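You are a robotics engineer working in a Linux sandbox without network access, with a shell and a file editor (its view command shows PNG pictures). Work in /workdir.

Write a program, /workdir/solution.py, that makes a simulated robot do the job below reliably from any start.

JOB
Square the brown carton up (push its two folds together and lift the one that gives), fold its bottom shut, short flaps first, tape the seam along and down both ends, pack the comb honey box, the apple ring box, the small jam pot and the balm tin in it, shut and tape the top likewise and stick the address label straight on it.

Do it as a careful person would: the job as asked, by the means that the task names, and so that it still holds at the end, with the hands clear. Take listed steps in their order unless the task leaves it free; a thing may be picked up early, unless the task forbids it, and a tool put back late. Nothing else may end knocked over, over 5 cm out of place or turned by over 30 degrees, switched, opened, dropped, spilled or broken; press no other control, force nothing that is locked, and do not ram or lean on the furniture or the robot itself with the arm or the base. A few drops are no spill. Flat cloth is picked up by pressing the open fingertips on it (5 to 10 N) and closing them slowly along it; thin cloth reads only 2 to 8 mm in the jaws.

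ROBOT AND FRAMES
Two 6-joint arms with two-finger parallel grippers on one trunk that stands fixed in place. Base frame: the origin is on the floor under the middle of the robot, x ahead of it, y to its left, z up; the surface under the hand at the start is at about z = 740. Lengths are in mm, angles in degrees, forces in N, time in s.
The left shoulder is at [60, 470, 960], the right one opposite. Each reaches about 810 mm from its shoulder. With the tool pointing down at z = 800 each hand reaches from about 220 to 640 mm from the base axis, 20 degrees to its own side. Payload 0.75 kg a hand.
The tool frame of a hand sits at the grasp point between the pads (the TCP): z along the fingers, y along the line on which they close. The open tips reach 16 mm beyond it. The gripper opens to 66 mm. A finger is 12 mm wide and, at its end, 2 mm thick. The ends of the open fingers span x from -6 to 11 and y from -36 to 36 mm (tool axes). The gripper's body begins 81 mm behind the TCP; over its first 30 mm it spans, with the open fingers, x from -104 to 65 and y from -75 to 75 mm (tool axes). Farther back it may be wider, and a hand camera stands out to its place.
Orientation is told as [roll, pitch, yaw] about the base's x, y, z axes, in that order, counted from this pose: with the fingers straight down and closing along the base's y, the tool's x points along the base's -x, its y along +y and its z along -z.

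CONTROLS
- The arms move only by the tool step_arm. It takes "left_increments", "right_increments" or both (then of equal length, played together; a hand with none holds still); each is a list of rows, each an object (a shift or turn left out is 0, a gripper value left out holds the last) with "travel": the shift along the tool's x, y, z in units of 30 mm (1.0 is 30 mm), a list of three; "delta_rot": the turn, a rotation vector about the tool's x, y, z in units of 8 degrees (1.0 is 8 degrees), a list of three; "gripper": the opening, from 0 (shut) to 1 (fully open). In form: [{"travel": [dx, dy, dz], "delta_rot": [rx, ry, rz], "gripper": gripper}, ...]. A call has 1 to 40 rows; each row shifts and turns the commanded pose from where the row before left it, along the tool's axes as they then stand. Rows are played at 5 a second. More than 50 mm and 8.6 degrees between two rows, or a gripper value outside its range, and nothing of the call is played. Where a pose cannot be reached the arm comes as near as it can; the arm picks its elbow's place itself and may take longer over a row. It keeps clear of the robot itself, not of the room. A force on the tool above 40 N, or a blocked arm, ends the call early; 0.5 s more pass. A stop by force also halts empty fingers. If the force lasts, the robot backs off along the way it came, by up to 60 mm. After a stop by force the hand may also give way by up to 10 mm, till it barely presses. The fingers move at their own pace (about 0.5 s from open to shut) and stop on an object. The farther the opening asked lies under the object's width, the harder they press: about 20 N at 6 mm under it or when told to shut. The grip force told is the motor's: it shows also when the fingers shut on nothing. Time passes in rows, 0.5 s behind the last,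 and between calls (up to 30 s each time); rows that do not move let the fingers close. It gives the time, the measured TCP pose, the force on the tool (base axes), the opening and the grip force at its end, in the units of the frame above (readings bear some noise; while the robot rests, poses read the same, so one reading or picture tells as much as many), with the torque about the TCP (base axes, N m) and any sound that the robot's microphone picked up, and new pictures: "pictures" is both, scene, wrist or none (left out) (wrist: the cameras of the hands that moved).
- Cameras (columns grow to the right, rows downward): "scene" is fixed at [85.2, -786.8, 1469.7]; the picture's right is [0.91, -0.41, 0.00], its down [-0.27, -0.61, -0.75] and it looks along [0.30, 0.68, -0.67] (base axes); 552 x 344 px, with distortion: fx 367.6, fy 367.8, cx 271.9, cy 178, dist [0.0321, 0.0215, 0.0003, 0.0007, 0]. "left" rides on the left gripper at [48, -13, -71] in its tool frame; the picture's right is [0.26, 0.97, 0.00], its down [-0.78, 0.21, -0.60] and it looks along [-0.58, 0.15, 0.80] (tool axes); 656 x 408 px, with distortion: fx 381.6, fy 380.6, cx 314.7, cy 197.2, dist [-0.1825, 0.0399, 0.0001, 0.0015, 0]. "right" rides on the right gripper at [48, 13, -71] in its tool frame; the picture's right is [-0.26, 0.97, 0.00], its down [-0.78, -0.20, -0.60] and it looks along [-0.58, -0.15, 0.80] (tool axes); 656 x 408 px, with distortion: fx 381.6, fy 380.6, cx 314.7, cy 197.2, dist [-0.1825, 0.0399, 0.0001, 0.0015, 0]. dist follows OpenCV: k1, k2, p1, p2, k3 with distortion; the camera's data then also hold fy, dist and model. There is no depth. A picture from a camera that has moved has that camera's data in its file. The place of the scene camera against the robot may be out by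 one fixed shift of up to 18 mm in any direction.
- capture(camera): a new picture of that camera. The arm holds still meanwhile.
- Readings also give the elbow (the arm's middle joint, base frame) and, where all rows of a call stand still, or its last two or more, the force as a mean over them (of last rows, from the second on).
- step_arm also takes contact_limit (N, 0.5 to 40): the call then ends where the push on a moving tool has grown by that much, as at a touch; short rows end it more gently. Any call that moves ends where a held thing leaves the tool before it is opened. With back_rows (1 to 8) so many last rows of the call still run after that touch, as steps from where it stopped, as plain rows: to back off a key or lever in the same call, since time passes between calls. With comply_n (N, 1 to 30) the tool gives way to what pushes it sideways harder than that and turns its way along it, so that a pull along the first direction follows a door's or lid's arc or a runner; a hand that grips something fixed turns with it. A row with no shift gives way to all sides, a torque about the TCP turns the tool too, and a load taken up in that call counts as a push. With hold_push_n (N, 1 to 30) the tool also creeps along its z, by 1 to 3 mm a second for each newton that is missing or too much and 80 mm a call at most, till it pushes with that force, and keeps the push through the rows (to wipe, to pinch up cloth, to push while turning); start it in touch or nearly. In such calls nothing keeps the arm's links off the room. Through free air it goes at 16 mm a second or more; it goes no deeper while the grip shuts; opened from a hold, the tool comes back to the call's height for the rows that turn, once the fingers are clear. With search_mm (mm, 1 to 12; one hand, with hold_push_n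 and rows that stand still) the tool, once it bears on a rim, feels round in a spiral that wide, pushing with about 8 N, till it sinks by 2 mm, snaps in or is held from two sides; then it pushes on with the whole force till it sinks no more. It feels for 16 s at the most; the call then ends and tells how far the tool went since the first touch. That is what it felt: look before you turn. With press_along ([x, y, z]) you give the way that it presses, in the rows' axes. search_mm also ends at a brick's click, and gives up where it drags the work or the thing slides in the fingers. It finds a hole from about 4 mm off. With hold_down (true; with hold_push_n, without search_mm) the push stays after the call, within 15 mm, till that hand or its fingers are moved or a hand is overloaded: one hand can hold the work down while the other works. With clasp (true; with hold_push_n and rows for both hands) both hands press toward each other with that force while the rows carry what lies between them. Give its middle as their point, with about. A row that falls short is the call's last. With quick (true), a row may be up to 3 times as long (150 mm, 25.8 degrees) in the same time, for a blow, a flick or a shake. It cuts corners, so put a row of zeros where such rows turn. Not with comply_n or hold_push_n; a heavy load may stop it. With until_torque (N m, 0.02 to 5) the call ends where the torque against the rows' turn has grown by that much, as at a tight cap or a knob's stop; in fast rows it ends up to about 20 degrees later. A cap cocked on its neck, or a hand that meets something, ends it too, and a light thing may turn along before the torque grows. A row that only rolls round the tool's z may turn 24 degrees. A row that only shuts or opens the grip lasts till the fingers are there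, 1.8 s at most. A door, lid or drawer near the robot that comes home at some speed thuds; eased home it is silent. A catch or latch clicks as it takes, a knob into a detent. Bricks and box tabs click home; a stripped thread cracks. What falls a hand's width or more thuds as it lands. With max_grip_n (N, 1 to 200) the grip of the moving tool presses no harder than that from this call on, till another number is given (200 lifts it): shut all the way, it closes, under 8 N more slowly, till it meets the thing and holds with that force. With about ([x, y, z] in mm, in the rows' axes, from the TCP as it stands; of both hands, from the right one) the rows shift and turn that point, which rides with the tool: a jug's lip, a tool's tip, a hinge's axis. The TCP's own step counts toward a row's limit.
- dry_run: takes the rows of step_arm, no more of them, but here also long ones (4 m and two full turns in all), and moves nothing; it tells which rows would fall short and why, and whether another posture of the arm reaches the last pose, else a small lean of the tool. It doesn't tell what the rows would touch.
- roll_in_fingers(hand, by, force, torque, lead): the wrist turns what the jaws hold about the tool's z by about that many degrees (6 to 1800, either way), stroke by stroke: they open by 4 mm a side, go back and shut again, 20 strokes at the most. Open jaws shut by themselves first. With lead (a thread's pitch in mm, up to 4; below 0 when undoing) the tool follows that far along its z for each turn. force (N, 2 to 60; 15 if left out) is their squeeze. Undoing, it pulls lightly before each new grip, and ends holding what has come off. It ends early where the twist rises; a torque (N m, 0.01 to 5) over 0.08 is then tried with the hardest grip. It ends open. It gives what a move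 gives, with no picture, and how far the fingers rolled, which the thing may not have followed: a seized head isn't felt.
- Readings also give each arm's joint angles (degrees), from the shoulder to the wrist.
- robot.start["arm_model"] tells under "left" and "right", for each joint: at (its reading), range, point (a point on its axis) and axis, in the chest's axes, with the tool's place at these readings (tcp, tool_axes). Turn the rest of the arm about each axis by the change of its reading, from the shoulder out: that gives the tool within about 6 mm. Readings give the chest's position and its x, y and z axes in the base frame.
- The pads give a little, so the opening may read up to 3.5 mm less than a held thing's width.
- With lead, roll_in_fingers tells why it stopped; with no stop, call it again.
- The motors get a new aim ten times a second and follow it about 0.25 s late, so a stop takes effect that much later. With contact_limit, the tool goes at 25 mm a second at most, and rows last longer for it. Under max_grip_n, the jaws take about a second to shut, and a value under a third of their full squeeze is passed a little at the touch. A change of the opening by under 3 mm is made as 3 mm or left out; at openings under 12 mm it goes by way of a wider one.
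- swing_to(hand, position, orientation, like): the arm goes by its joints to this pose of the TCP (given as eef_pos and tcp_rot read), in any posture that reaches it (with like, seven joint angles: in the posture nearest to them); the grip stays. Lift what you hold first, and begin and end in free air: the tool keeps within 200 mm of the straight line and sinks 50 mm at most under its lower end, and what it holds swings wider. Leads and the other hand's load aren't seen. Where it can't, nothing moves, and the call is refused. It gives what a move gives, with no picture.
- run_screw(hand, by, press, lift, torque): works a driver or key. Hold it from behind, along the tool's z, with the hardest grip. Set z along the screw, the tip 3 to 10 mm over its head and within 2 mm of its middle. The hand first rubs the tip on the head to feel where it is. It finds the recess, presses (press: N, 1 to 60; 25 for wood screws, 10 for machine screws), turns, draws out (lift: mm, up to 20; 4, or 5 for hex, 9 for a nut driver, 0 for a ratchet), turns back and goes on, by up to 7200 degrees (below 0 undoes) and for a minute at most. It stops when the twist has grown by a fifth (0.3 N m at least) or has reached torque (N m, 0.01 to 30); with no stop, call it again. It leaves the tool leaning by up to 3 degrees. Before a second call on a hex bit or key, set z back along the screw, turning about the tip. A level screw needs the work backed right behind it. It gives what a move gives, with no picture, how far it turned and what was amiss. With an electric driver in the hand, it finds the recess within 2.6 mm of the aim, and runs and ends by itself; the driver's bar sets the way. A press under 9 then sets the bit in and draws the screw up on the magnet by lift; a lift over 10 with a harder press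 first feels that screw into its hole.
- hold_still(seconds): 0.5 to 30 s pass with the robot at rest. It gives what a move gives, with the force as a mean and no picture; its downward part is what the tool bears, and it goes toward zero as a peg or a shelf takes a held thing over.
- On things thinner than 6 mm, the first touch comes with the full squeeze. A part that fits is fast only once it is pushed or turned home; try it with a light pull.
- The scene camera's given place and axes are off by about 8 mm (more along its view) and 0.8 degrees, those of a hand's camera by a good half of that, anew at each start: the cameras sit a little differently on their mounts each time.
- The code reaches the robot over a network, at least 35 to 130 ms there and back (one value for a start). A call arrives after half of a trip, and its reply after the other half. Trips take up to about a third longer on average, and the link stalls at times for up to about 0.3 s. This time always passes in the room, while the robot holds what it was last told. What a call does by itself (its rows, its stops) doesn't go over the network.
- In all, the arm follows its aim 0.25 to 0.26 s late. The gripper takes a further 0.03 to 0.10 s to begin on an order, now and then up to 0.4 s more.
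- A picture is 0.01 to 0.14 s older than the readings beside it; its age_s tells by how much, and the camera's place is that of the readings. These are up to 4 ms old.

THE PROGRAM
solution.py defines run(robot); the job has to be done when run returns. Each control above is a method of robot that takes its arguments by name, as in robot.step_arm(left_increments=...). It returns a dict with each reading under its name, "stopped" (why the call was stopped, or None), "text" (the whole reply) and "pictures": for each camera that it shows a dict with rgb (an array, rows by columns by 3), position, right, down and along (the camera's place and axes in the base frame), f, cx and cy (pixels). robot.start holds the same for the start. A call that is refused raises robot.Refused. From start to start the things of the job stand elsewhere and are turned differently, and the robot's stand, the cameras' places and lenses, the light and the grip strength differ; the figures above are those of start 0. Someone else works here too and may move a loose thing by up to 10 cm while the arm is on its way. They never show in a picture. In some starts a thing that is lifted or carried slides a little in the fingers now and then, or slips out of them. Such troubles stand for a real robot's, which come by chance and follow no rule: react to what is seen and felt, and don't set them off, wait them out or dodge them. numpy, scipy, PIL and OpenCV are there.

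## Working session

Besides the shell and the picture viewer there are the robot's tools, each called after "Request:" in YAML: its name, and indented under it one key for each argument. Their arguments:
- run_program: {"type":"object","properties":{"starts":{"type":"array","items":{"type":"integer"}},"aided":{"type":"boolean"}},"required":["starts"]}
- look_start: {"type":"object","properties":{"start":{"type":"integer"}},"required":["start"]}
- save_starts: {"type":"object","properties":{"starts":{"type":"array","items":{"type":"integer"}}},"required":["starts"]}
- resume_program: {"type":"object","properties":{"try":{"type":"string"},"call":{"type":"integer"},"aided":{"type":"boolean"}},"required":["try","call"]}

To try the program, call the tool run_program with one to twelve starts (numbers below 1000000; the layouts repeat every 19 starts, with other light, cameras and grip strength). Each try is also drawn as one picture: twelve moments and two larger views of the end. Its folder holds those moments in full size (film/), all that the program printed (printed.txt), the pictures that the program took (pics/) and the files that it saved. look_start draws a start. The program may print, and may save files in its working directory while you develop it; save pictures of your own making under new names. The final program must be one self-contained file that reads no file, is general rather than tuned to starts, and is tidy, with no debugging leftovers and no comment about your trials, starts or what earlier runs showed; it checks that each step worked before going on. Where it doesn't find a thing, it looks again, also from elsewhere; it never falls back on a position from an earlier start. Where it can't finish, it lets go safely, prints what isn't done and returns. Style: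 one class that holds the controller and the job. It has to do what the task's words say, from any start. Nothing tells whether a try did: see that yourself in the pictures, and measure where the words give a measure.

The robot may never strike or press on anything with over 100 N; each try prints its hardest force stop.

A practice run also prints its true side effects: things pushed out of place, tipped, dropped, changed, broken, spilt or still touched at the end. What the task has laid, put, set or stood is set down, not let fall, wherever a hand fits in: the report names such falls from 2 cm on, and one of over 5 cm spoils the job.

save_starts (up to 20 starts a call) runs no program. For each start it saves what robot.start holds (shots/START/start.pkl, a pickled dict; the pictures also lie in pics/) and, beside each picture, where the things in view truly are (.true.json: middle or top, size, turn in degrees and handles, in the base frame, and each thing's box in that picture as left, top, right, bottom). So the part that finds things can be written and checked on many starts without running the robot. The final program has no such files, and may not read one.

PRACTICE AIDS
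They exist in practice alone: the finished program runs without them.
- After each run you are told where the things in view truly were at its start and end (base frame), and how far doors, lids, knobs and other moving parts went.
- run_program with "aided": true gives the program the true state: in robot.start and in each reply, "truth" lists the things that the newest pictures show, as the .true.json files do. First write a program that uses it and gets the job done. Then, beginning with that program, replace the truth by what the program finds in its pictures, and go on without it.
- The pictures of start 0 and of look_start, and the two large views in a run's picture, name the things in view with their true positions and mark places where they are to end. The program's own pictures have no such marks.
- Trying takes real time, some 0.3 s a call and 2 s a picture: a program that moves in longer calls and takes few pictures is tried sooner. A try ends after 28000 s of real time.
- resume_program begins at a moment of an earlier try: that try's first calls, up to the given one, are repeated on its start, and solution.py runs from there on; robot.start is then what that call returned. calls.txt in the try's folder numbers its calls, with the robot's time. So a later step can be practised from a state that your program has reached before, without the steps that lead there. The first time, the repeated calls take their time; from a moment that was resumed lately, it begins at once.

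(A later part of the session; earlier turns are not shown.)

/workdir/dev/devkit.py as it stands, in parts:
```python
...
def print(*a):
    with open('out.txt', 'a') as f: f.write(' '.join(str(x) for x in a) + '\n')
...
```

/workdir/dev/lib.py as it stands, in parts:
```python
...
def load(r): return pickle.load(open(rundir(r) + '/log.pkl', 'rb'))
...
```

```bash
cd /workdir; cat src/g_stand.py src/h_flaps.py src/i_tape.py src/j_turn.py; cat dev/devkit.py dev/mk.py dev/try.sh dev/e19.py
```

```text
    # ---------------------------------------------------------------- standing the carton up

    def note_carton(self, middle, axes, square, flaps):
        self.carton = SimpleNamespace(middle=middle, axes=axes, square=square, flaps=np.array(flaps, float))
        self.things['carton'] = self.carton_solids(middle, axes, square, self.carton.flaps)

    def note_flaps(self, front, right, back, left):
        carton = self.carton
        self.note_carton(carton.middle, carton.axes, carton.square, [(front, right, back, left), carton.flaps[1]])

    def deck(self, position, axes, opening=None):
        """A pose from the standing carton's frame: x to its right, y to its back, z up from the upper long creases."""
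        turned = np.column_stack([self.carton.axes[:, 0], self.carton.axes[:, 2], Z])
        return self.carton.middle + 51 * Z + turned @ position, turned @ axes, opening

    def stand_up(self, place):
        """Take the lying carton by its upper near flap and stand it on its far end, still holding that flap."""
        middle, axes, square = self.carton.middle, self.carton.axes, self.carton.square
        standing = turn(Z, WORK_YAW) @ turn(X, -90)
        slant = 85 * vec(cos(square), 0, sin(square))
        pinch = vec(0, -112, slant[2] + 2)
        foot = 53 if self.carton.flaps[1].all() else 136
        corners = np.vstack([block((-120, 120), (-136, foot), [0]) + side * (slant + 3 * Z) for side in (-1, 1)])
        end = vec(*place, TABLE + foot) + standing @ (85 * Z - slant)

        def way(pitch, swing):
            grasp, tilted = frame(turn(Z, swing) @ Y, x=turn(Z, swing) @ X), axes @ turn(X, -pitch)
            poses = [(middle + axes @ pinch - back * (tilted @ grasp)[:, 2], tilted @ grasp, OPEN) for back in (70, 0)]
            for share in np.linspace(0, 1, 7):
                turned, centre = blend(tilted, standing, share), middle + (end - middle) * share
                centre[2] = TABLE + 25 * np.sqrt(share) - (corners @ turned.T)[:, 2].min()
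                poses.append((centre + turned @ pinch, turned @ grasp, 0))
            return poses + [(end + standing @ pinch - 2 * Z, standing @ grasp, 0)]

        poses = max((way(pitch, swing) for pitch in (8, 15, 22, 30, 38) for swing in (0, 15, 30, -15)),
                    key=lambda poses: min(10, self.leeway(None, poses, ['carton'])))
        self.travel('right', *poses[0])
        self.move(right=poses[1], speed=70)
        self.move(right=[(*poses[1][:2], 30), (*poses[2][:2], 16)], speed=60)
        self.grip('right', 0)
        self.move(right=poses[3:-1], speed=90, spin=25)
        self.move(right=poses[-1], speed=35, rest=2)
        self.note_carton(end, standing, square, self.carton.flaps)

    def square_up(self, place):
        """While the right hand holds the back, push the front past square so that it springs back to square."""
        middle, turned = vec(*place, TABLE + 136), turn(Z, WORK_YAW)

        def push(square, off=0):
            return tip(middle + turned @ vec(-124 - 150 * cos(square) - off, 85 - 150 * sin(square), 14), pointing(-90, 25), 0)

        self.travel('left', *push(self.carton.square - 8, 25))
        self.move([push(square) for square in (80, 95, 110, 125)], speed=70, rest=5)
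        self.move([push(square) for square in (110, 95, 88)] + [push(88, 30)], speed=60)
        self.grip('right', 40)
        self.move((self.goal_pose('left')[0] + vec(0, 60, 60), None), (self.goal_pose('right')[0] + 80 * Z, None))
        self.note_carton(middle, self.carton.axes, 90, self.carton.flaps)

    # ---------------------------------------------------------------- shutting the flaps

    @staticmethod
    def on_flap(heading, angle, out, along=0.):
        """A spot on the outside of the upper flap that folds toward heading, out from its crease, in the deck's frame."""
        reach, height = (87, 0) if heading % 180 else (122, -4)
        return turn(Z, heading) @ vec(out * sin(angle) - 2 * cos(angle) - reach, along, out * cos(angle) + 2 * sin(angle) + height)

    def crease_short_flaps(self):
        """Fold both short flaps in by pressing on their edges, which hardly shoves the carton."""
        def both(angle, press):
            slope, overlap = (np.interp(angle, (20, 40, 55, 70, 100), row) for row in ((-16, 0, 15, 25, 33), (26, 24, 22, 20, 18)))
            return [self.deck(*ski(self.on_flap(heading, angle, FLAP, askew) - press * Z, turn(Z, heading) @ turn(Y, slope) @ Z, heading + askew, 40, overlap))
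                    for heading, askew in ((0, -12), (180, 0))]

        for hand, pose in zip(HANDS, both(0, -35)):
            self.travel(hand, *pose)
        self.move(*both(0, -6))
        self.move_both([both(angle, press) for angle, press in ((0, 7), (8, 9), (16, 9), (25, 9), (40, 9), (55, 8), (70, 7), (82, 6), (94, 6))], speed=45)
        self.move_both([both(angle, -4) for angle in (80, 65, 50)] + [both(50, -70)], speed=90)
        self.note_flaps(0, 47, 0, 47)

    def shut_flaps(self):
        """Hold both short flaps down, lever the front flap over them, fold the back flap, and keep the left hand on the seam."""
        def left(spot, press, pitch=42, opening=0, roll=0):
            return self.deck(*tip(spot - press * Z, pointing(-12, pitch, roll), opening, (8, 0, 17)))

        def corner(heading, angle, press, aside=0):
            roll = np.interp(angle, (16, 40, 55), (20, 8, 0))
            spot = self.on_flap(heading + 90, angle, FLAP, 117) - turn(Z, heading) @ vec(0, aside, press)
            return self.deck(*ski(spot, turn(Z, heading) @ turn(X, roll) @ turn(Y, -5) @ Z, heading or -12, 0, 58))

        def lever(spot, press, pitch=68, opening=OPEN):
            return self.deck(*tip(spot - press * Z, pointing(-90, pitch, 90), opening, (3, -opening / 2 - 1, 17)))

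        def shorts(angle, press):
            return left(self.on_flap(0, angle, np.interp(angle, (50, 90), (55, 40)), 35), press), lever(self.on_flap(180, angle, 62, 68), press)

        for hand, pose in zip(HANDS, shorts(45, -75)):
            self.travel(hand, *pose)
        self.move(*shorts(45, -5), speed=90)
        self.move_both([shorts(angle, press) for angle, press in ((60, 2), (75, 6), (90, 10))], speed=50)
        self.move(right=[lever(vec(60, -out, -2), 9, 68, opening) for out, opening in ((76, 56), (83, 46), (85, 38))], speed=25)
        self.move(right=[lever(vec(60, -85, -2), 9, pitch, opening) for pitch, opening in ((65, 30), (61, 22), (56, 14))], speed=25, spin=12)
        self.move(right=lever(vec(60, -85, -2), 9, 38, 14), spin=15)
        self.move([left(vec(-82, 35, 0), -75, 25), corner(0, 44, -25)], speed=90)
        self.move([corner(0, 44, -3), corner(0, 44, 12)], speed=40)
        self.move(right=[lever(vec(60, -out, up), 0, pitch, 44) for out, up, pitch in ((70, 0, 40), (35, 22, 48), (-5, 55, 56), (-20, 95, 70))], speed=70)
        self.move([corner(0, 60, 14), corner(0, 75, 14), corner(0, 90, 14, 14)], speed=50)
        self.move(left(vec(-62, -18, 2), 20, 30), speed=50)
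        self.note_flaps(90, 90, 0, 90)
        self.travel('right', *corner(180, 0, -35))
        self.move(right=corner(180, 0, -6))
        self.move(right=[corner(180, angle, 15) for angle in (0, 8, 16, 25, 35, 45)], speed=45)
        self.move(right=[corner(180, angle, 13) for angle in (60, 75)] + [corner(180, 90, 15, 10)], speed=45)
        self.move([left(vec(-62, -14, 2), 14, 30, 0, 20), left(vec(-62, 0, 2), 14, 30, 28, 20), left(vec(-62, 0, 2), 32, 30, 28)], speed=40)
        self.shift('right', 90 * Z)
        self.note_flaps(90, 90, 90, 90)

    # ---------------------------------------------------------------- taping

    def gun_grasp(self, up, opening, back=0):
        """The pose that takes the lying gun by its handle, so slanted that the gun's weight rests the handle on the hand."""
        x, y, yaw = self.gun
        axes = turn(Z, yaw) @ GUN_GRIP[1]
        return vec(x, y, TABLE + 29 + up) + turn(Z, yaw) @ GUN_GRIP[0] - back * axes[:, 2], axes, opening

    def take_gun(self):
        self.travel('right', *self.gun_grasp(90, 50))
        self.move(right=self.gun_grasp(50, 50), rest=1)
        self.settle('right')
        self.move(right=self.gun_grasp(0, 50), speed=60)
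        self.grip('right', 0)
        self.things.pop('red tape gun')
        self.in_hand = GUN_GRIP
        self.load['right'] = [(*(vec(*ball[:3]) - GUN_GRIP[0]) @ GUN_GRIP[1], ball[3]) for ball in GUN_BALLS]
        self.move(right=self.gun_grasp(110, 0), speed=80)

    def roller(self, along, up, lean, across=0):
        """The pose that holds the gun upright over the seam, with its handle leaning to the left and its roller at this spot."""
        axes = turn(Y, -lean) @ frame(-Y, x=-Z)
        return self.deck(vec(along, across, up) + axes @ (self.in_hand[0] - ROLLER), axes @ self.in_hand[1], 0)

    def put_gun_back(self):
        self.travel('right', *self.gun_grasp(90, 0))
        self.move(right=self.gun_grasp(25, 0), rest=1)
        self.settle('right')
        self.move(right=self.gun_grasp(-5, 0), speed=30)
        self.in_hand, self.load['right'] = None, []
        self.move(right=self.gun_grasp(0, 30), speed=10)
        self.grip('right', 50)
        self.move(right=self.gun_grasp(90, 50), speed=80)

    def tape_seam(self):
        """Roll the tape up the right wall, along the seam and down the left wall, and part it by drawing the gun off."""
        def roll(*spots, **options):
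            self.move(right=[self.roller(*spot) for spot in spots], **options)

        far_end = (-60, 2, 18), (-112, 4, 28), (-122, 22, 34), (-142, 18, 40), (-150, -5, 45), (-150, -20, 47)
        holds = [self.deck(*tip(vec(along, 68, 2), pointing(heading, pitch, spin), 0))
                 for along in (-70, -40) for heading in (-15, -25, -35, -45) for pitch in (15, 25, 35) for spin in (-120, -60, 0, 60)]
        hold = max(holds, key=lambda hold: self.leeway(hold, [self.roller(*spot) for spot in far_end + ((-130, -50, 47),)], ['carton']))
        self.travel('right', *self.roller(165, 45, 24))
        roll((152, -35, 12), rest=1)
        self.settle('right')
        self.probe()
        roll((114, -35, 12), (118, -12, 12), speed=30)
        self.probe()
        roll((140, -2, 13), (138, 18, 16), (124, 26, 17), (110, 22, 17), (110, 2, 15), (0, 2, 15), speed=40)
        self.probe()
        self.shift('left', 60 * Z)
        self.travel('left', hold[0] + 35 * Z, *hold[1:])
        self.move((hold[0] - 22 * Z, *hold[1:]), speed=50)
        self.probe()
        roll(*far_end, speed=40)
        self.probe()
        roll((-116, -20, 47), speed=30)
        self.probe()
        roll((-116, -50, 47), speed=30)
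        self.probe()
        roll((-148, -48, 47), (-148, -10, 42), (-142, 30, 32), (-110, 110, 15), speed=60)
        self.shift('left', 70 * Z)

    # ---------------------------------------------------------------- turning the carton over

    def lay_down(self, place):
        """Clasp the end walls and lay the carton on its back, open end to the robot. Only the fingers' very ends grip card."""
        start, end = self.carton.middle, vec(*place, TABLE + 89)
        first_yaw = np.degrees(np.arctan2(self.carton.axes[1, 0], self.carton.axes[0, 0]))

        def clasp(side, roll, hinge, angle, gap=-10, up=0):
            share = angle / 90
            turned = turn(Z, first_yaw + (LYING_YAW - first_yaw) * share) @ turn(X, -angle)
            middle = start + (end - start) * share + Z * (up + 50 * sin(2 * angle))
            return tip(middle + turned @ vec(side * (124 + gap), -42, 10), turned @ frame(-side * X, x=Z) @ turn(Z, roll) @ turn(Y, hinge), 56)

        def way(*style):
            return ([clasp(*style, 0, 35), clasp(*style, 0, 8), clasp(*style, 0)] + [clasp(*style, angle, up=25) for angle in range(0, 91, 15)]
                    + [clasp(*style, 90, up=2), clasp(*style, 90, 10), clasp(*style, 90, 35, 15)])

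        carton = self.things.pop('carton')
        left, right = (max((way(side, roll, hinge) for roll in range(0, 360, 15) for hinge in (0, -5)),
                           key=lambda poses: self.leeway(**{hand: poses})) for hand, side in zip(HANDS, (-1, 1)))
        self.things['carton'] = carton
        self.travel('left', *left[0])
        self.travel('right', *right[0])
        self.move(left[1], right[1], speed=60, rest=1)
        self.settle(*HANDS)
        self.move(left[2], right[2], speed=25, rest=1)
        self.move(left[3:-3], right[3:-3], speed=70, spin=24)
        self.move(left[-3], right[-3], speed=30, rest=1)
        self.move(left[-2:], right[-2:], speed=40)
        self.note_carton(end, turn(Z, LYING_YAW), 90, [[0] * 4, [90] * 4])

import pickle, base64, os, time, traceback
np.set_printoptions(precision=1, suppress=True, linewidth=220)
def print(*a):
    with open('out.txt', 'a') as f: f.write(' '.join(str(x) for x in a) + '\n')
def startno(): return int(os.getcwd().split('start')[-1].split('_')[0].split('/')[0])
def cs(a): return np.cos(np.radians(a))
def sn(a): return np.sin(np.radians(a))
def RPY(*a): return Rotation.from_euler('xyz', a, degrees=True).as_matrix() @ TOOL_DOWN
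class Proxy:
    def __init__(s, robot): s.r = robot; s.start = robot.start; s.Refused = robot.Refused; s.n = 0; s.log = []; s.T = {}; s.note(robot.start, 'start', {}, 0); s.job = None
    def note(s, rep, name, kw, inc=1):
        s.n += inc
        for t in rep.get('truth') or []: s.T[t['name'].replace('brown carton ', '')] = {**t, '_n': s.n}
        s.log.append(dict(n=s.n, call=name, kw={k: (len(v) if k.endswith('ments') else v) for k, v in kw.items()}, rep={k: v for k, v in rep.items() if k not in ('pictures', 'truth', 'arm_model')}, T=dict(s.T)))
        for c, p in (rep.get('pictures') or {}).items(): cv2.imwrite(f'c{s.n:03d}_{c}.jpg', p['rgb'][..., ::-1], [1, 95])
        return rep
    def __getattr__(s, name): return lambda **kw: s.note(getattr(s.r, name)(**kw), name, kw)
class Dev(CartonJob):
    show = ''; gyaw = 0; gauge = np.zeros(3)
    def __init__(s, robot):
        s.shots = []; s.marks = {}
        if not STATE: super().__init__(Proxy(robot))
        else:
            s.robot = Proxy(robot)
            st = pickle.loads(base64.b64decode(STATE)); s.robot.n = st.pop('_n'); s.robot.T = {**{k: {**t, '_n': -1} for k, t in st.pop('_T').items()}, **s.robot.T}; s.__dict__.update(st)
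            s.reading.update(robot.start); s.__dict__.setdefault('load', {h: [] for h in HANDS}); s.__dict__.setdefault('in_hand', None)
            s.stand = s.boxes([block((-300, 150), (-620, 620), (700, 805)), block((-160, -40), (-60, 60), (800, 1800))]); s.tthings()
    @property
    def T(s): return s.robot.T
    def mark(s, name):
        st = {k: v for k, v in s.__dict__.items() if k not in ('robot', 'shots', 'marks', 'reading', 'tc')}
        st['reading'] = {k: v for k, v in s.reading.items() if k not in ('pictures', 'truth', 'arm_model', 'text')}
        s.marks[name] = pickle.dumps({**st, '_n': s.robot.n, '_T': s.T}); print(f'== mark {name} at call {s.robot.n}')
    def develop(s, *a):
        s.shots.append(dict(args=a, n=s.robot.n, T=dict(s.T))); return super().develop(*a)
    def W(s):
        c = [(T['_n'], 180 - T['now'] if k == 'back wall' else T['now']) for k, T in s.T.items() if k.endswith(' wall')]
        return 65.4 if fake() and max(c)[1] > 132 else round(max(c)[1], 1)
    def status(s):
        T = s.T; o = ''
        if 'C' in s.show and 'brown carton' in T: t = T['brown carton']; m, R = s.tc()[:2]; o += f"C{m.round().astype(int)} y{np.degrees(np.arctan2(R[1, 0], R[0, 0])):.0f} t{np.degrees(np.arccos(np.abs(R[2]).max())):.0f} W{s.W():.0f} "
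        if 'G' in s.show and 'red tape gun' in T: t = T['red tape gun']; o += f"G{t['centre']} y{t['yaw']} t{t['tilt']} h{t['handles'][0]} "
        for e in ('bottom', 'top'):
            if e[0] in s.show: o += e[0] + '[' + ' '.join(f"{w[0]}{T[f'{w} {e} flap']['now']:.0f}" for w in ('left', 'right', 'front', 'back') if f'{w} {e} flap' in T) + '] '
        return o
    def anchor(s, h):
        s.why = s.reading.get('stopped') or ' '.join(l[30:] for l in s.reading['text'].split('\n') if 'out of reach' in l) or getattr(s, 'why', None); super().anchor(h)
    def play(s, tracks, **kw):
        s.why = None; n0 = len(s.robot.log); ok = super().play(tracks, **kw); s.why = s.why or next((x["rep"]["stopped"][8:60] for x in s.robot.log[n0:] if x["rep"].get("stopped")), None); L = s.reading; o = f"#{s.robot.n} {L['clock']:.0f}s "
        s.robot.log[-1].update(aim=dict(s.aim), goal=dict(s.goal), drift=dict(s.drift), trim=dict(s.trim), offset=dict(s.offset), tracks={h: np.array([t[0] for t in tr]) for h, tr in tracks.items()})
        for h in tracks:
            p = s.pose(h)[0]; o += f"{h[0].upper()}{p.round().astype(int)} e{(p - s.goal_pose(h)[0]).round().astype(int)} F{s.force(h).round().astype(int)} g{s.opening(h):.0f} "
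        o = ' '.join((o + (s.status() if kw.get('pictures') else '')).replace('.0,', ',').replace('.0]', ']').replace('.0 ', ' ').split()).replace('[ ', '[')
        extra = [l for l in L['text'].split('\n') if any(w in l for w in ('short', 'sound', 'clear of', 'slid', 'left the'))]
        if ok and getattr(s, 'quiet', 0) and not kw.get("pictures") and not extra and not s.why: return ok
        print(o + (f" STOP {s.why[:110]}" if s.why else '') + (' ' + ' '.join(extra)[:160] if extra else '')); return ok
    def begin(s):
        for h in HANDS: s.anchor(h)
        c = s.flat = s.calibrate(s.survey()); t = s.T['brown carton']; s.gyaw = c[2] - t['yaw']
        s.gauge = vec(*c[:2], 0) - turn(Z, s.gyaw) @ vec(*t['centre'][:2], 0); print('flat', c, s.quality); s.mark('seen')
    def true(s, p): return turn(Z, s.gyaw) @ vec(*p) + s.gauge
    def tpose(s, name): t = s.T[name]; return s.true(t['centre']), turn(Z, t['yaw'] + s.gyaw)
    def tc(s):
        """true carton: middle, axes, square, flaps"""
        T = s.T; sides = ('front', 'right', 'back', 'left'); sq = s.W()
        fl = np.array([[T.get(f'{w} {e} flap', {}).get('now', 0) for w in sides] for e in ('bottom', 'top')])
        so = s.carton_solids(vec(0, 0, 0), np.eye(3), sq, fl); names = [n for w in sides for n in ('brown carton' if w == 'front' else w + ' wall', w + ' bottom flap', w + ' top flap')]
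        for back in (0, 1, 2, 3, 5, 99):
            top = max(T[n]['_n'] for n in names if n in T); use = [(x.mean(0), s.true(T[n]['centre'])) for n, x in zip(names, so) if n in T and T[n]['_n'] >= top - back]
            if len(use) > 3: break
        a, b = map(np.array, zip(*use)); R = Rotation.align_vectors(b - b.mean(0), a - a.mean(0))[0].as_matrix()
        return b.mean(0) - R @ a.mean(0), R, sq, fl
    def pc(s):
        m, R, sq, fl = s.tc(); s.things['carton'] = s.carton_solids(m, R, sq, fl); print(f'   carton {m.round()} yaw {np.degrees(np.arctan2(R[1, 0], R[0, 0])):.1f} v {R[:, 1].round(2).tolist()} sq {sq} flaps(f r b l) {fl.round().astype(int).tolist()}'); return m, R, sq, fl
    def tthings(s):
        s.things = {}
        for n, t in s.T.items():
            if n in ('comb honey box', 'apple ring box', 'small jam pot', 'balm tin', 'label feeder', 'red tape gun', 'address label', 'leaflet') and 'size' in t:
                h = vec(*t['size']) / 2 + .5; s.things[n] = [s.true(t['centre']) + block(*[(-a, a) for a in h]) @ turn(Z, t['yaw'] + s.gyaw).T]
                if n == 'leaflet': s.things[n] = [s.true(t['centre']) + block((-210, 210), (-20, 0), (-160, 165)) @ (turn(Z, t['yaw'] + s.gyaw) @ turn(X, -33)).T]
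        s.things['carton'] = s.carton_solids(*s.tc())
    def go(s, left=None, right=None, **kw):
        s.move_joints(*[None if t is None else [inverse(h, *w[:2]) for w in (t if isinstance(t, list) else [t])] for h, t in zip(HANDS, (left, right))], **kw)
    def view(s, h, eye, target, up=None, off=10):
        best = None; d = unit(vec(*target) - eye)
        for a in range(0, 360, 10):
            R = frame(d, y=vec(.01, .02, 1)) @ turn(Z, a) @ turn(X, -off) @ s.mount[h][1].T; q = inverse(h, eye - R @ s.mount[h][0], R)
            if joint_margin(q) > 6:
                c = np.abs(q - s.goal[h])[3:].sum() + 4 * max(0, 900 - min(x[:, 2].min() for x in s.hand_solids(h, q, 66)))
                if best is None or c < best[0]: best = c, q
        if best is None: return print('no view')
        s.move_joints(**{h: best[1]}, opening=OPEN); return s.look(h)[0]
    def dump(s):
        pickle.dump(dict(log=s.robot.log, marks=s.marks, shots=s.shots, mount=s.mount, balance=s.balance, offset=s.offset, mount_error=s.mount_error), open('log.pkl', 'wb'))
STATE = None
def run(robot):
    s = Dev(robot)
    try: exp(s)
    except Exception: print(traceback.format_exc()[-1200:])
    finally: s.dump()

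def fake(): return 'fake' in os.getcwd()
def why(s, **poses):
    o = {}; B = []
    for h, p in poses.items():
        q = inverse(h, *p[:2])
        if q is None: o[h] = None; continue
        b = s.arm_balls(h, q, (p[2] if len(p) > 2 and p[2] is not None else s.opening(h))); B.append(b)
        o[h] = dict(q=q.round().astype(int).tolist(), stand=round(s.gap(b, s.stand) - 38), **{k: (round(s.gap(b[:8], s.boxes(v))), round(s.gap(b[8:], s.boxes(v)))) for k, v in s.things.items() if s.gap(b, s.boxes(v)) < 30})
    if len(B) == 2: d = np.linalg.norm(B[0][:, None, :3] - B[1][None, :, :3], axis=2) - B[0][:, 3:] - B[1][:, 3]; o['apart'] = round(d.min()), tuple(int(x) for x in np.unravel_index(d.argmin(), d.shape))
    print(o)
def locate(s, *a, **k):
    s.look('left', 'right', 'scene')
    if fake() and hasattr(s, 'carton'): return
    m, R, sq, fl = s.tc()
    if abs(R[2, 1]) > .8:
        u = R[:, 0] * (1 if R[1, 0] < 0 else -1); order = [0, 1, 2, 3]
        if R[1, 0] > 0: fl = fl[:, [2, 3, 0, 1]]
        if R[2, 1] > 0: fl = fl[::-1][:, [2, 1, 0, 3]]; sq = 180 - sq
        u = unit(u * (1, 1, 0)); R = np.column_stack([u, -Z, np.cross(Z, u)])
    s.note_carton(m, R, sq, fl); print(f'   carton {m.round()} yaw {np.degrees(np.arctan2(R[1, 0], R[0, 0])):.1f} sq {sq} flaps(f r b l) {fl.round().astype(int).tolist()}')
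Dev.locate = locate
import sys, pickle, base64, glob
core = ''.join(open(f).read() for f in sorted(glob.glob('/workdir/src/*.py')))
open('/workdir/dev/core.py', 'w').write(core)
if len(sys.argv) == 1: sys.exit()
if sys.argv[1] == 'final':
    open('/workdir/solution.py', 'w').write(core); sys.exit()
src = core + open('/workdir/dev/devkit.py').read() + '\n' + ''.join(open(f).read() for f in sys.argv[1].split(','))
states = {}
for r, name in zip(sys.argv[2::2], sys.argv[3::2]):
    d = sorted(glob.glob(f'/workdir/runs/{r}'))[0]; m = pickle.load(open(d + '/log.pkl', 'rb'))['marks'][name]
    print(d, 'call', pickle.loads(m)['_n']); states[int(d.split('start')[-1].split('_')[0])] = base64.b64encode(m).decode()
if states: src += '\nSTATE = %r.get(startno())\n' % states
compile(src, 's', 'exec')
open('/workdir/solution.py', 'w').write(src)
#!/bin/bash
# try.sh eN.py run mark [-v]: build from a mark and dry-run offline
cd /workdir/dev; o=$(python3 mk.py $1 "$2" $3) || exit; echo $o; python3 fake.py "$2" ${o##* } $4 | grep -v '^== mark\|^   carton\|^$'
def gunpose(s):
    p, G = s.tpose('red tape gun'); s.gun = vec(*p[:2], np.degrees(np.arctan2(G[1, 0], G[0, 0])))
def deckof(s):
    m, R = s.tc()[:2]; u = R[:, 0] * -np.sign(R[1, 0]); return m + 51 * Z, np.column_stack([u, np.cross(Z, u), Z])
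def truegun(s):
    t = s.T['red tape gun']; c = s.true(t['centre']); h = s.true(t['handles'][0]); yaw = t['yaw'] + s.gyaw; tp, tR = s.pose('right')
    from scipy.optimize import least_squares
    G0 = tR @ s.in_hand[1].T
    def f(r):
        G = turn(r, 1) @ G0
        return np.r_[c + G @ vec(-94, -17, 0) - h, 1.5 * (np.degrees(np.arccos(np.clip(G[2, 2], -1, 1))) - t['tilt']), .3 * (G[:, 1] - tR[:, 1]) * 57]
    G = turn(least_squares(f, np.zeros(3)).x, 1) @ G0
    return c, G
def rep(s, tag=''):
    known = ('wall', 'flap', 'box', 'pot', 'tin', 'feeder', 'leaflet', 'carton', 'inside')
    new = {k: {a: b for a, b in t.items() if a not in ('name', 'box', '_n', 'foot_top_z')} for k, t in s.T.items() if not any(k.endswith(x) for x in known) and k not in ('red tape gun', 'address label') and t['_n'] >= s.robot.n - 1}
    tp, tR = s.pose('right'); c, G = truegun(s); o, D = deckof(s)
    print('  ', tag, 'roller', (D.T @ (c + G @ ROLLER - o)).round(), 'tcp in gun', (G.T @ (tp - c)).round(), 'turn', turn_vector(G.T @ tR @ GUN_GRIP[1].T).round(), 'F', s.force('right').round(), 'M', s.reading['right_moment'], 'e', (tp - s.goal_pose('right')[0]).round(), 'n', s.robot.n, new or '')
def step(s, *a, **k):
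    s.move(right=[s.roller(*x) for x in a], **{'speed': 40, **k}); s.look('left', 'scene'); rep(s, a[-1])

def regrip(s):
    c, G = truegun(s); tp, tR = s.pose('right'); s.in_hand = G.T @ (tp - c), G.T @ tR
```

```bash
cd /workdir; cat dev/mont.py; python3 dev/mont.py /tmp/m.png 2 1 runs/043_start18/pics/190_left.png runs/043_start18/pics/201_left.png runs/043_start18/pics/176_right.png runs/043_start18/pics/184_right.png; python3 - <<'E'
import pickle,numpy as np
np.set_printoptions(precision=1,suppress=True,linewidth=200)
d=pickle.load(open('/workdir/runs/043_start18/log.pkl','rb'))
print(d['offset'],d['mount_error'])
for e in d['log']:
    if 150<=e['n']<=160: print(e['n'],e['call'],e['rep']['left_eef_pos'],e['rep']['left_tcp_rot'],e['rep']['left_ft_force'],e['rep']['left_joint angles'],e['rep']['stopped'])
print(d['log'][-1]['T']['apple ring box'])
E
```

```text
import sys
from PIL import Image, ImageDraw
def mont(files, out, cols=3, scale=1.0):
    ims=[Image.open(f).convert('RGB') for f in files]
    W=int(max(i.size[0] for i in ims)*scale); H=int(max(i.size[1] for i in ims)*scale)
    o=Image.new('RGB',(W*cols,H*((len(ims)+cols-1)//cols)))
    for j,(im,f) in enumerate(zip(ims,files)):
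        im=im.resize((int(im.size[0]*scale),int(im.size[1]*scale)),Image.LANCZOS)
        ImageDraw.Draw(im).text((3,3),f.split('/')[-1],fill=(255,255,0))
        o.paste(im,((j%cols)*W,(j//cols)*H))
    o.save(out)
if __name__=='__main__':
    mont(sys.argv[4:], sys.argv[1], int(sys.argv[2]), float(sys.argv[3]))
{'left': array([-0.6, -0.4,  0.7,  3. , -0.5, -0.4]), 'right': array([-0.7, -0. , -0. ,  1.2,  1.8, -2.8])} {'left': array([-3. ,  0.2,  5.7,  0.4, -0.4, -0.2]), 'right': array([-2.9, -1.8,  3.2,  0.3, -0.6, -0.1]), 'scene': array([ 19.8, -11.6, -13.1,   0.4,  -0.4,  -0.8])}
150 step_arm [404.8, 45.8, 850.0] [-2.8, -0.9, 107.7] [-8.8, 11.2, 0.4] [52.0, 45.7, 0.0, 59.3, -3.0, 74.9, 160.3] None
151 step_arm [404.8, 45.5, 850.0] [-2.8, -0.9, 107.7] [-7.3, 11.5, 0.7] [52.0, 45.7, 0.0, 59.2, -3.1, 74.9, 160.4] None
152 step_arm [404.9, 45.3, 850.0] [-2.9, -0.9, 107.7] [-6.9, 9.7, 1.1] [52.0, 45.7, 0.0, 59.2, -3.1, 74.9, 160.4] None
153 step_arm [402.4, 46.0, 810.9] [-2.8, -1.1, 108.4] [-4.2, 5.0, 11.7] [52.2, 48.4, 0.0, 62.0, -3.2, 69.7, 161.6] None
154 step_arm [402.8, 46.0, 810.6] [-2.9, -1.0, 108.4] [-4.9, 1.7, 18.1] [52.2, 48.4, 0.0, 62.0, -3.2, 69.5, 161.6] None
155 step_arm [402.7, 46.5, 810.0] [-2.9, -0.9, 107.3] [-2.4, -2.7, 20.3] [52.1, 48.2, 0.0, 62.6, -3.2, 69.0, 160.5] None
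156 step_arm [402.8, 46.5, 810.2] [-2.7, -1.0, 107.3] [-15.8, 14.7, 17.9] [52.1, 48.3, 0.0, 62.3, -3.1, 69.4, 160.4] None
157 step_arm [402.2, 44.7, 809.8] [-2.8, -0.4, 109.3] [-4.6, 3.5, 5.2] [52.2, 48.2, 0.0, 62.5, -3.0, 68.8, 162.5] stopped in row 4 (left hand): the force on the tool passed its limit at 56 N (the readings are from after the stop); the commanded pose is now the measured one
158 swing_to [401.9, 44.7, 810.1] [-2.7, -0.5, 109.2] [0.9, -3.0, 2.3] [52.2, 48.2, 0.0, 62.5, -2.9, 68.9, 162.4] None
159 swing_to [401.9, 44.7, 810.1] [-2.7, -0.5, 109.3] [-0.5, 1.0, 0.2] [52.2, 48.2, 0.0, 62.5, -2.9, 68.9, 162.4] None
160 step_arm [402.6, 43.6, 811.1] [-2.8, -0.1, 109.2] [-0.4, -0.1, -2.4] [52.2, 48.2, 0.0, 62.3, -2.8, 68.7, 162.3] None
{'name': 'apple ring box', 'centre': [407.0, 37.0, 758.0], 'size': [88.0, 52.0, 36.0], 'yaw': -71.0, 'tilt': 0, 'foot_top_z': [740.0, 776.0], '_n': 170}
```

View /tmp/m.png

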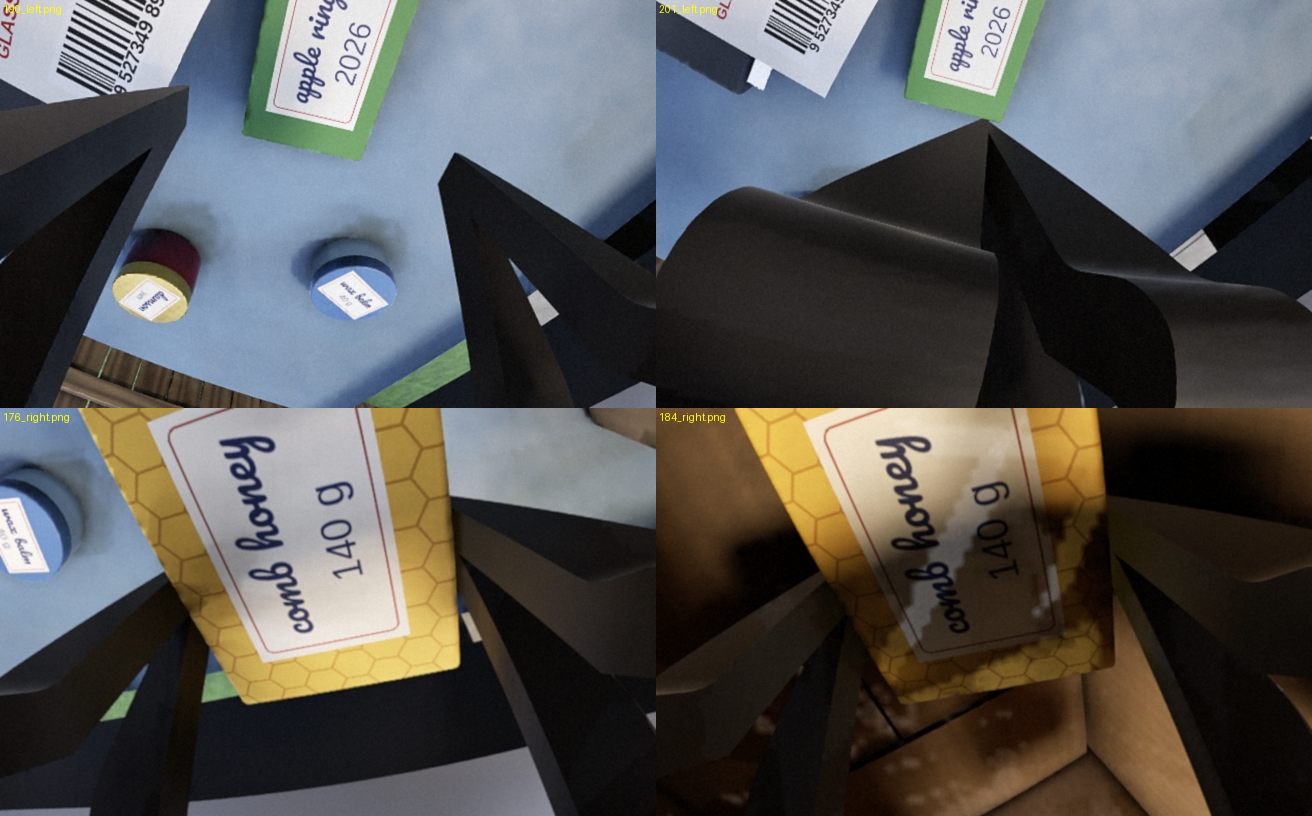

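```bash
cd /workdir; python3 - <<'E'
import pickle,numpy as np
np.set_printoptions(precision=1,suppress=True,linewidth=200)
d=pickle.load(open('/workdir/runs/043_start18/log.pkl','rb'))
for e in d['log']:
    if 150<=e['n']<=160: print(e['n'],e['call'],e['rep']['left_eef_pos'],e['rep']['left_ft_force'],e['rep']['left_moment'],e['rep']['left_grip_width'],e['rep']['right_eef_pos'])
for k in ('label feeder','address label','leaflet'): print(d['log'][-1]['T'][k])
E
python3 dev/mont.py /tmp/m.png 2 1.3 runs/043_start18/pics/190_scene.png runs/043_start18/pics/187_scene.png runs/043_start18/pics/210_scene.png runs/043_start18/pics/184_scene.png; ls runs/043_start18/film
```

```text
150 step_arm [404.8, 45.8, 850.0] [-8.8, 11.2, 0.4] [-0.2, -0.07, 0.02] 65.7 [384.8, -352.3, 1130.2]
151 step_arm [404.8, 45.5, 850.0] [-7.3, 11.5, 0.7] [-0.22, -0.08, 0.0] 65.7 [384.8, -352.3, 1130.4]
152 step_arm [404.9, 45.3, 850.0] [-6.9, 9.7, 1.1] [-0.18, -0.07, -0.01] 65.7 [384.8, -352.3, 1130.7]
153 step_arm [402.4, 46.0, 810.9] [-4.2, 5.0, 11.7] [0.23, -0.25, 0.25] 65.3 [384.7, -352.3, 1131.2]
154 step_arm [402.8, 46.0, 810.6] [-4.9, 1.7, 18.1] [0.26, -0.53, 0.38] 64.7 [384.7, -352.3, 1131.4]
155 step_arm [402.7, 46.5, 810.0] [-2.4, -2.7, 20.3] [0.22, -0.68, 0.35] 64.7 [384.6, -352.4, 1131.6]
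156 step_arm [402.8, 46.5, 810.2] [-15.8, 14.7, 17.9] [-0.19, -1.03, 0.26] 64.6 [384.7, -352.5, 1131.6]
157 step_arm [402.2, 44.7, 809.8] [-4.6, 3.5, 5.2] [-0.21, -0.59, 0.21] 65.1 [384.7, -352.6, 1131.7]
158 swing_to [401.9, 44.7, 810.1] [0.9, -3.0, 2.3] [0.21, 0.02, 0.02] 65.4 [384.7, -352.6, 1131.7]
159 swing_to [401.9, 44.7, 810.1] [-0.5, 1.0, 0.2] [0.13, 0.03, 0.02] 65.4 [384.6, -352.6, 1131.8]
160 step_arm [402.6, 43.6, 811.1] [-0.4, -0.1, -2.4] [-0.08, -0.15, -0.01] 0.0 [384.6, -352.5, 1132.8]
{'name': 'label feeder', 'centre': [529.0, 50.0, 777.0], 'size': [120.0, 118.0, 75.0], 'yaw': -90.0, 'tilt': 0, 'foot_top_z': [740.0, 815.0], '_n': 170}
{'name': 'address label', 'centre': [503.0, 50.0, 815.0], 'size': [76.0, 114.0, 0.0], 'yaw': -90.0, 'tilt': 0, 'foot_top_z': [814.0, 816.0], '_n': 170}
{'name': 'leaflet', 'centre': [737.0, -300.0, 873.0], 'size': [420.0, 193.0, 265.0], 'yaw': -90.0, 'tilt': 0, 'foot_top_z': [740.0, 1005.0], '_n': 125}
00_280s.png
01_295s.png
02_316s.png
03_337s.png
04_347s.png
05_354s.png
06_386s.png
07_393s.png
08_394s.png
09_405s.png
10_440s.png
11_440s.png
```

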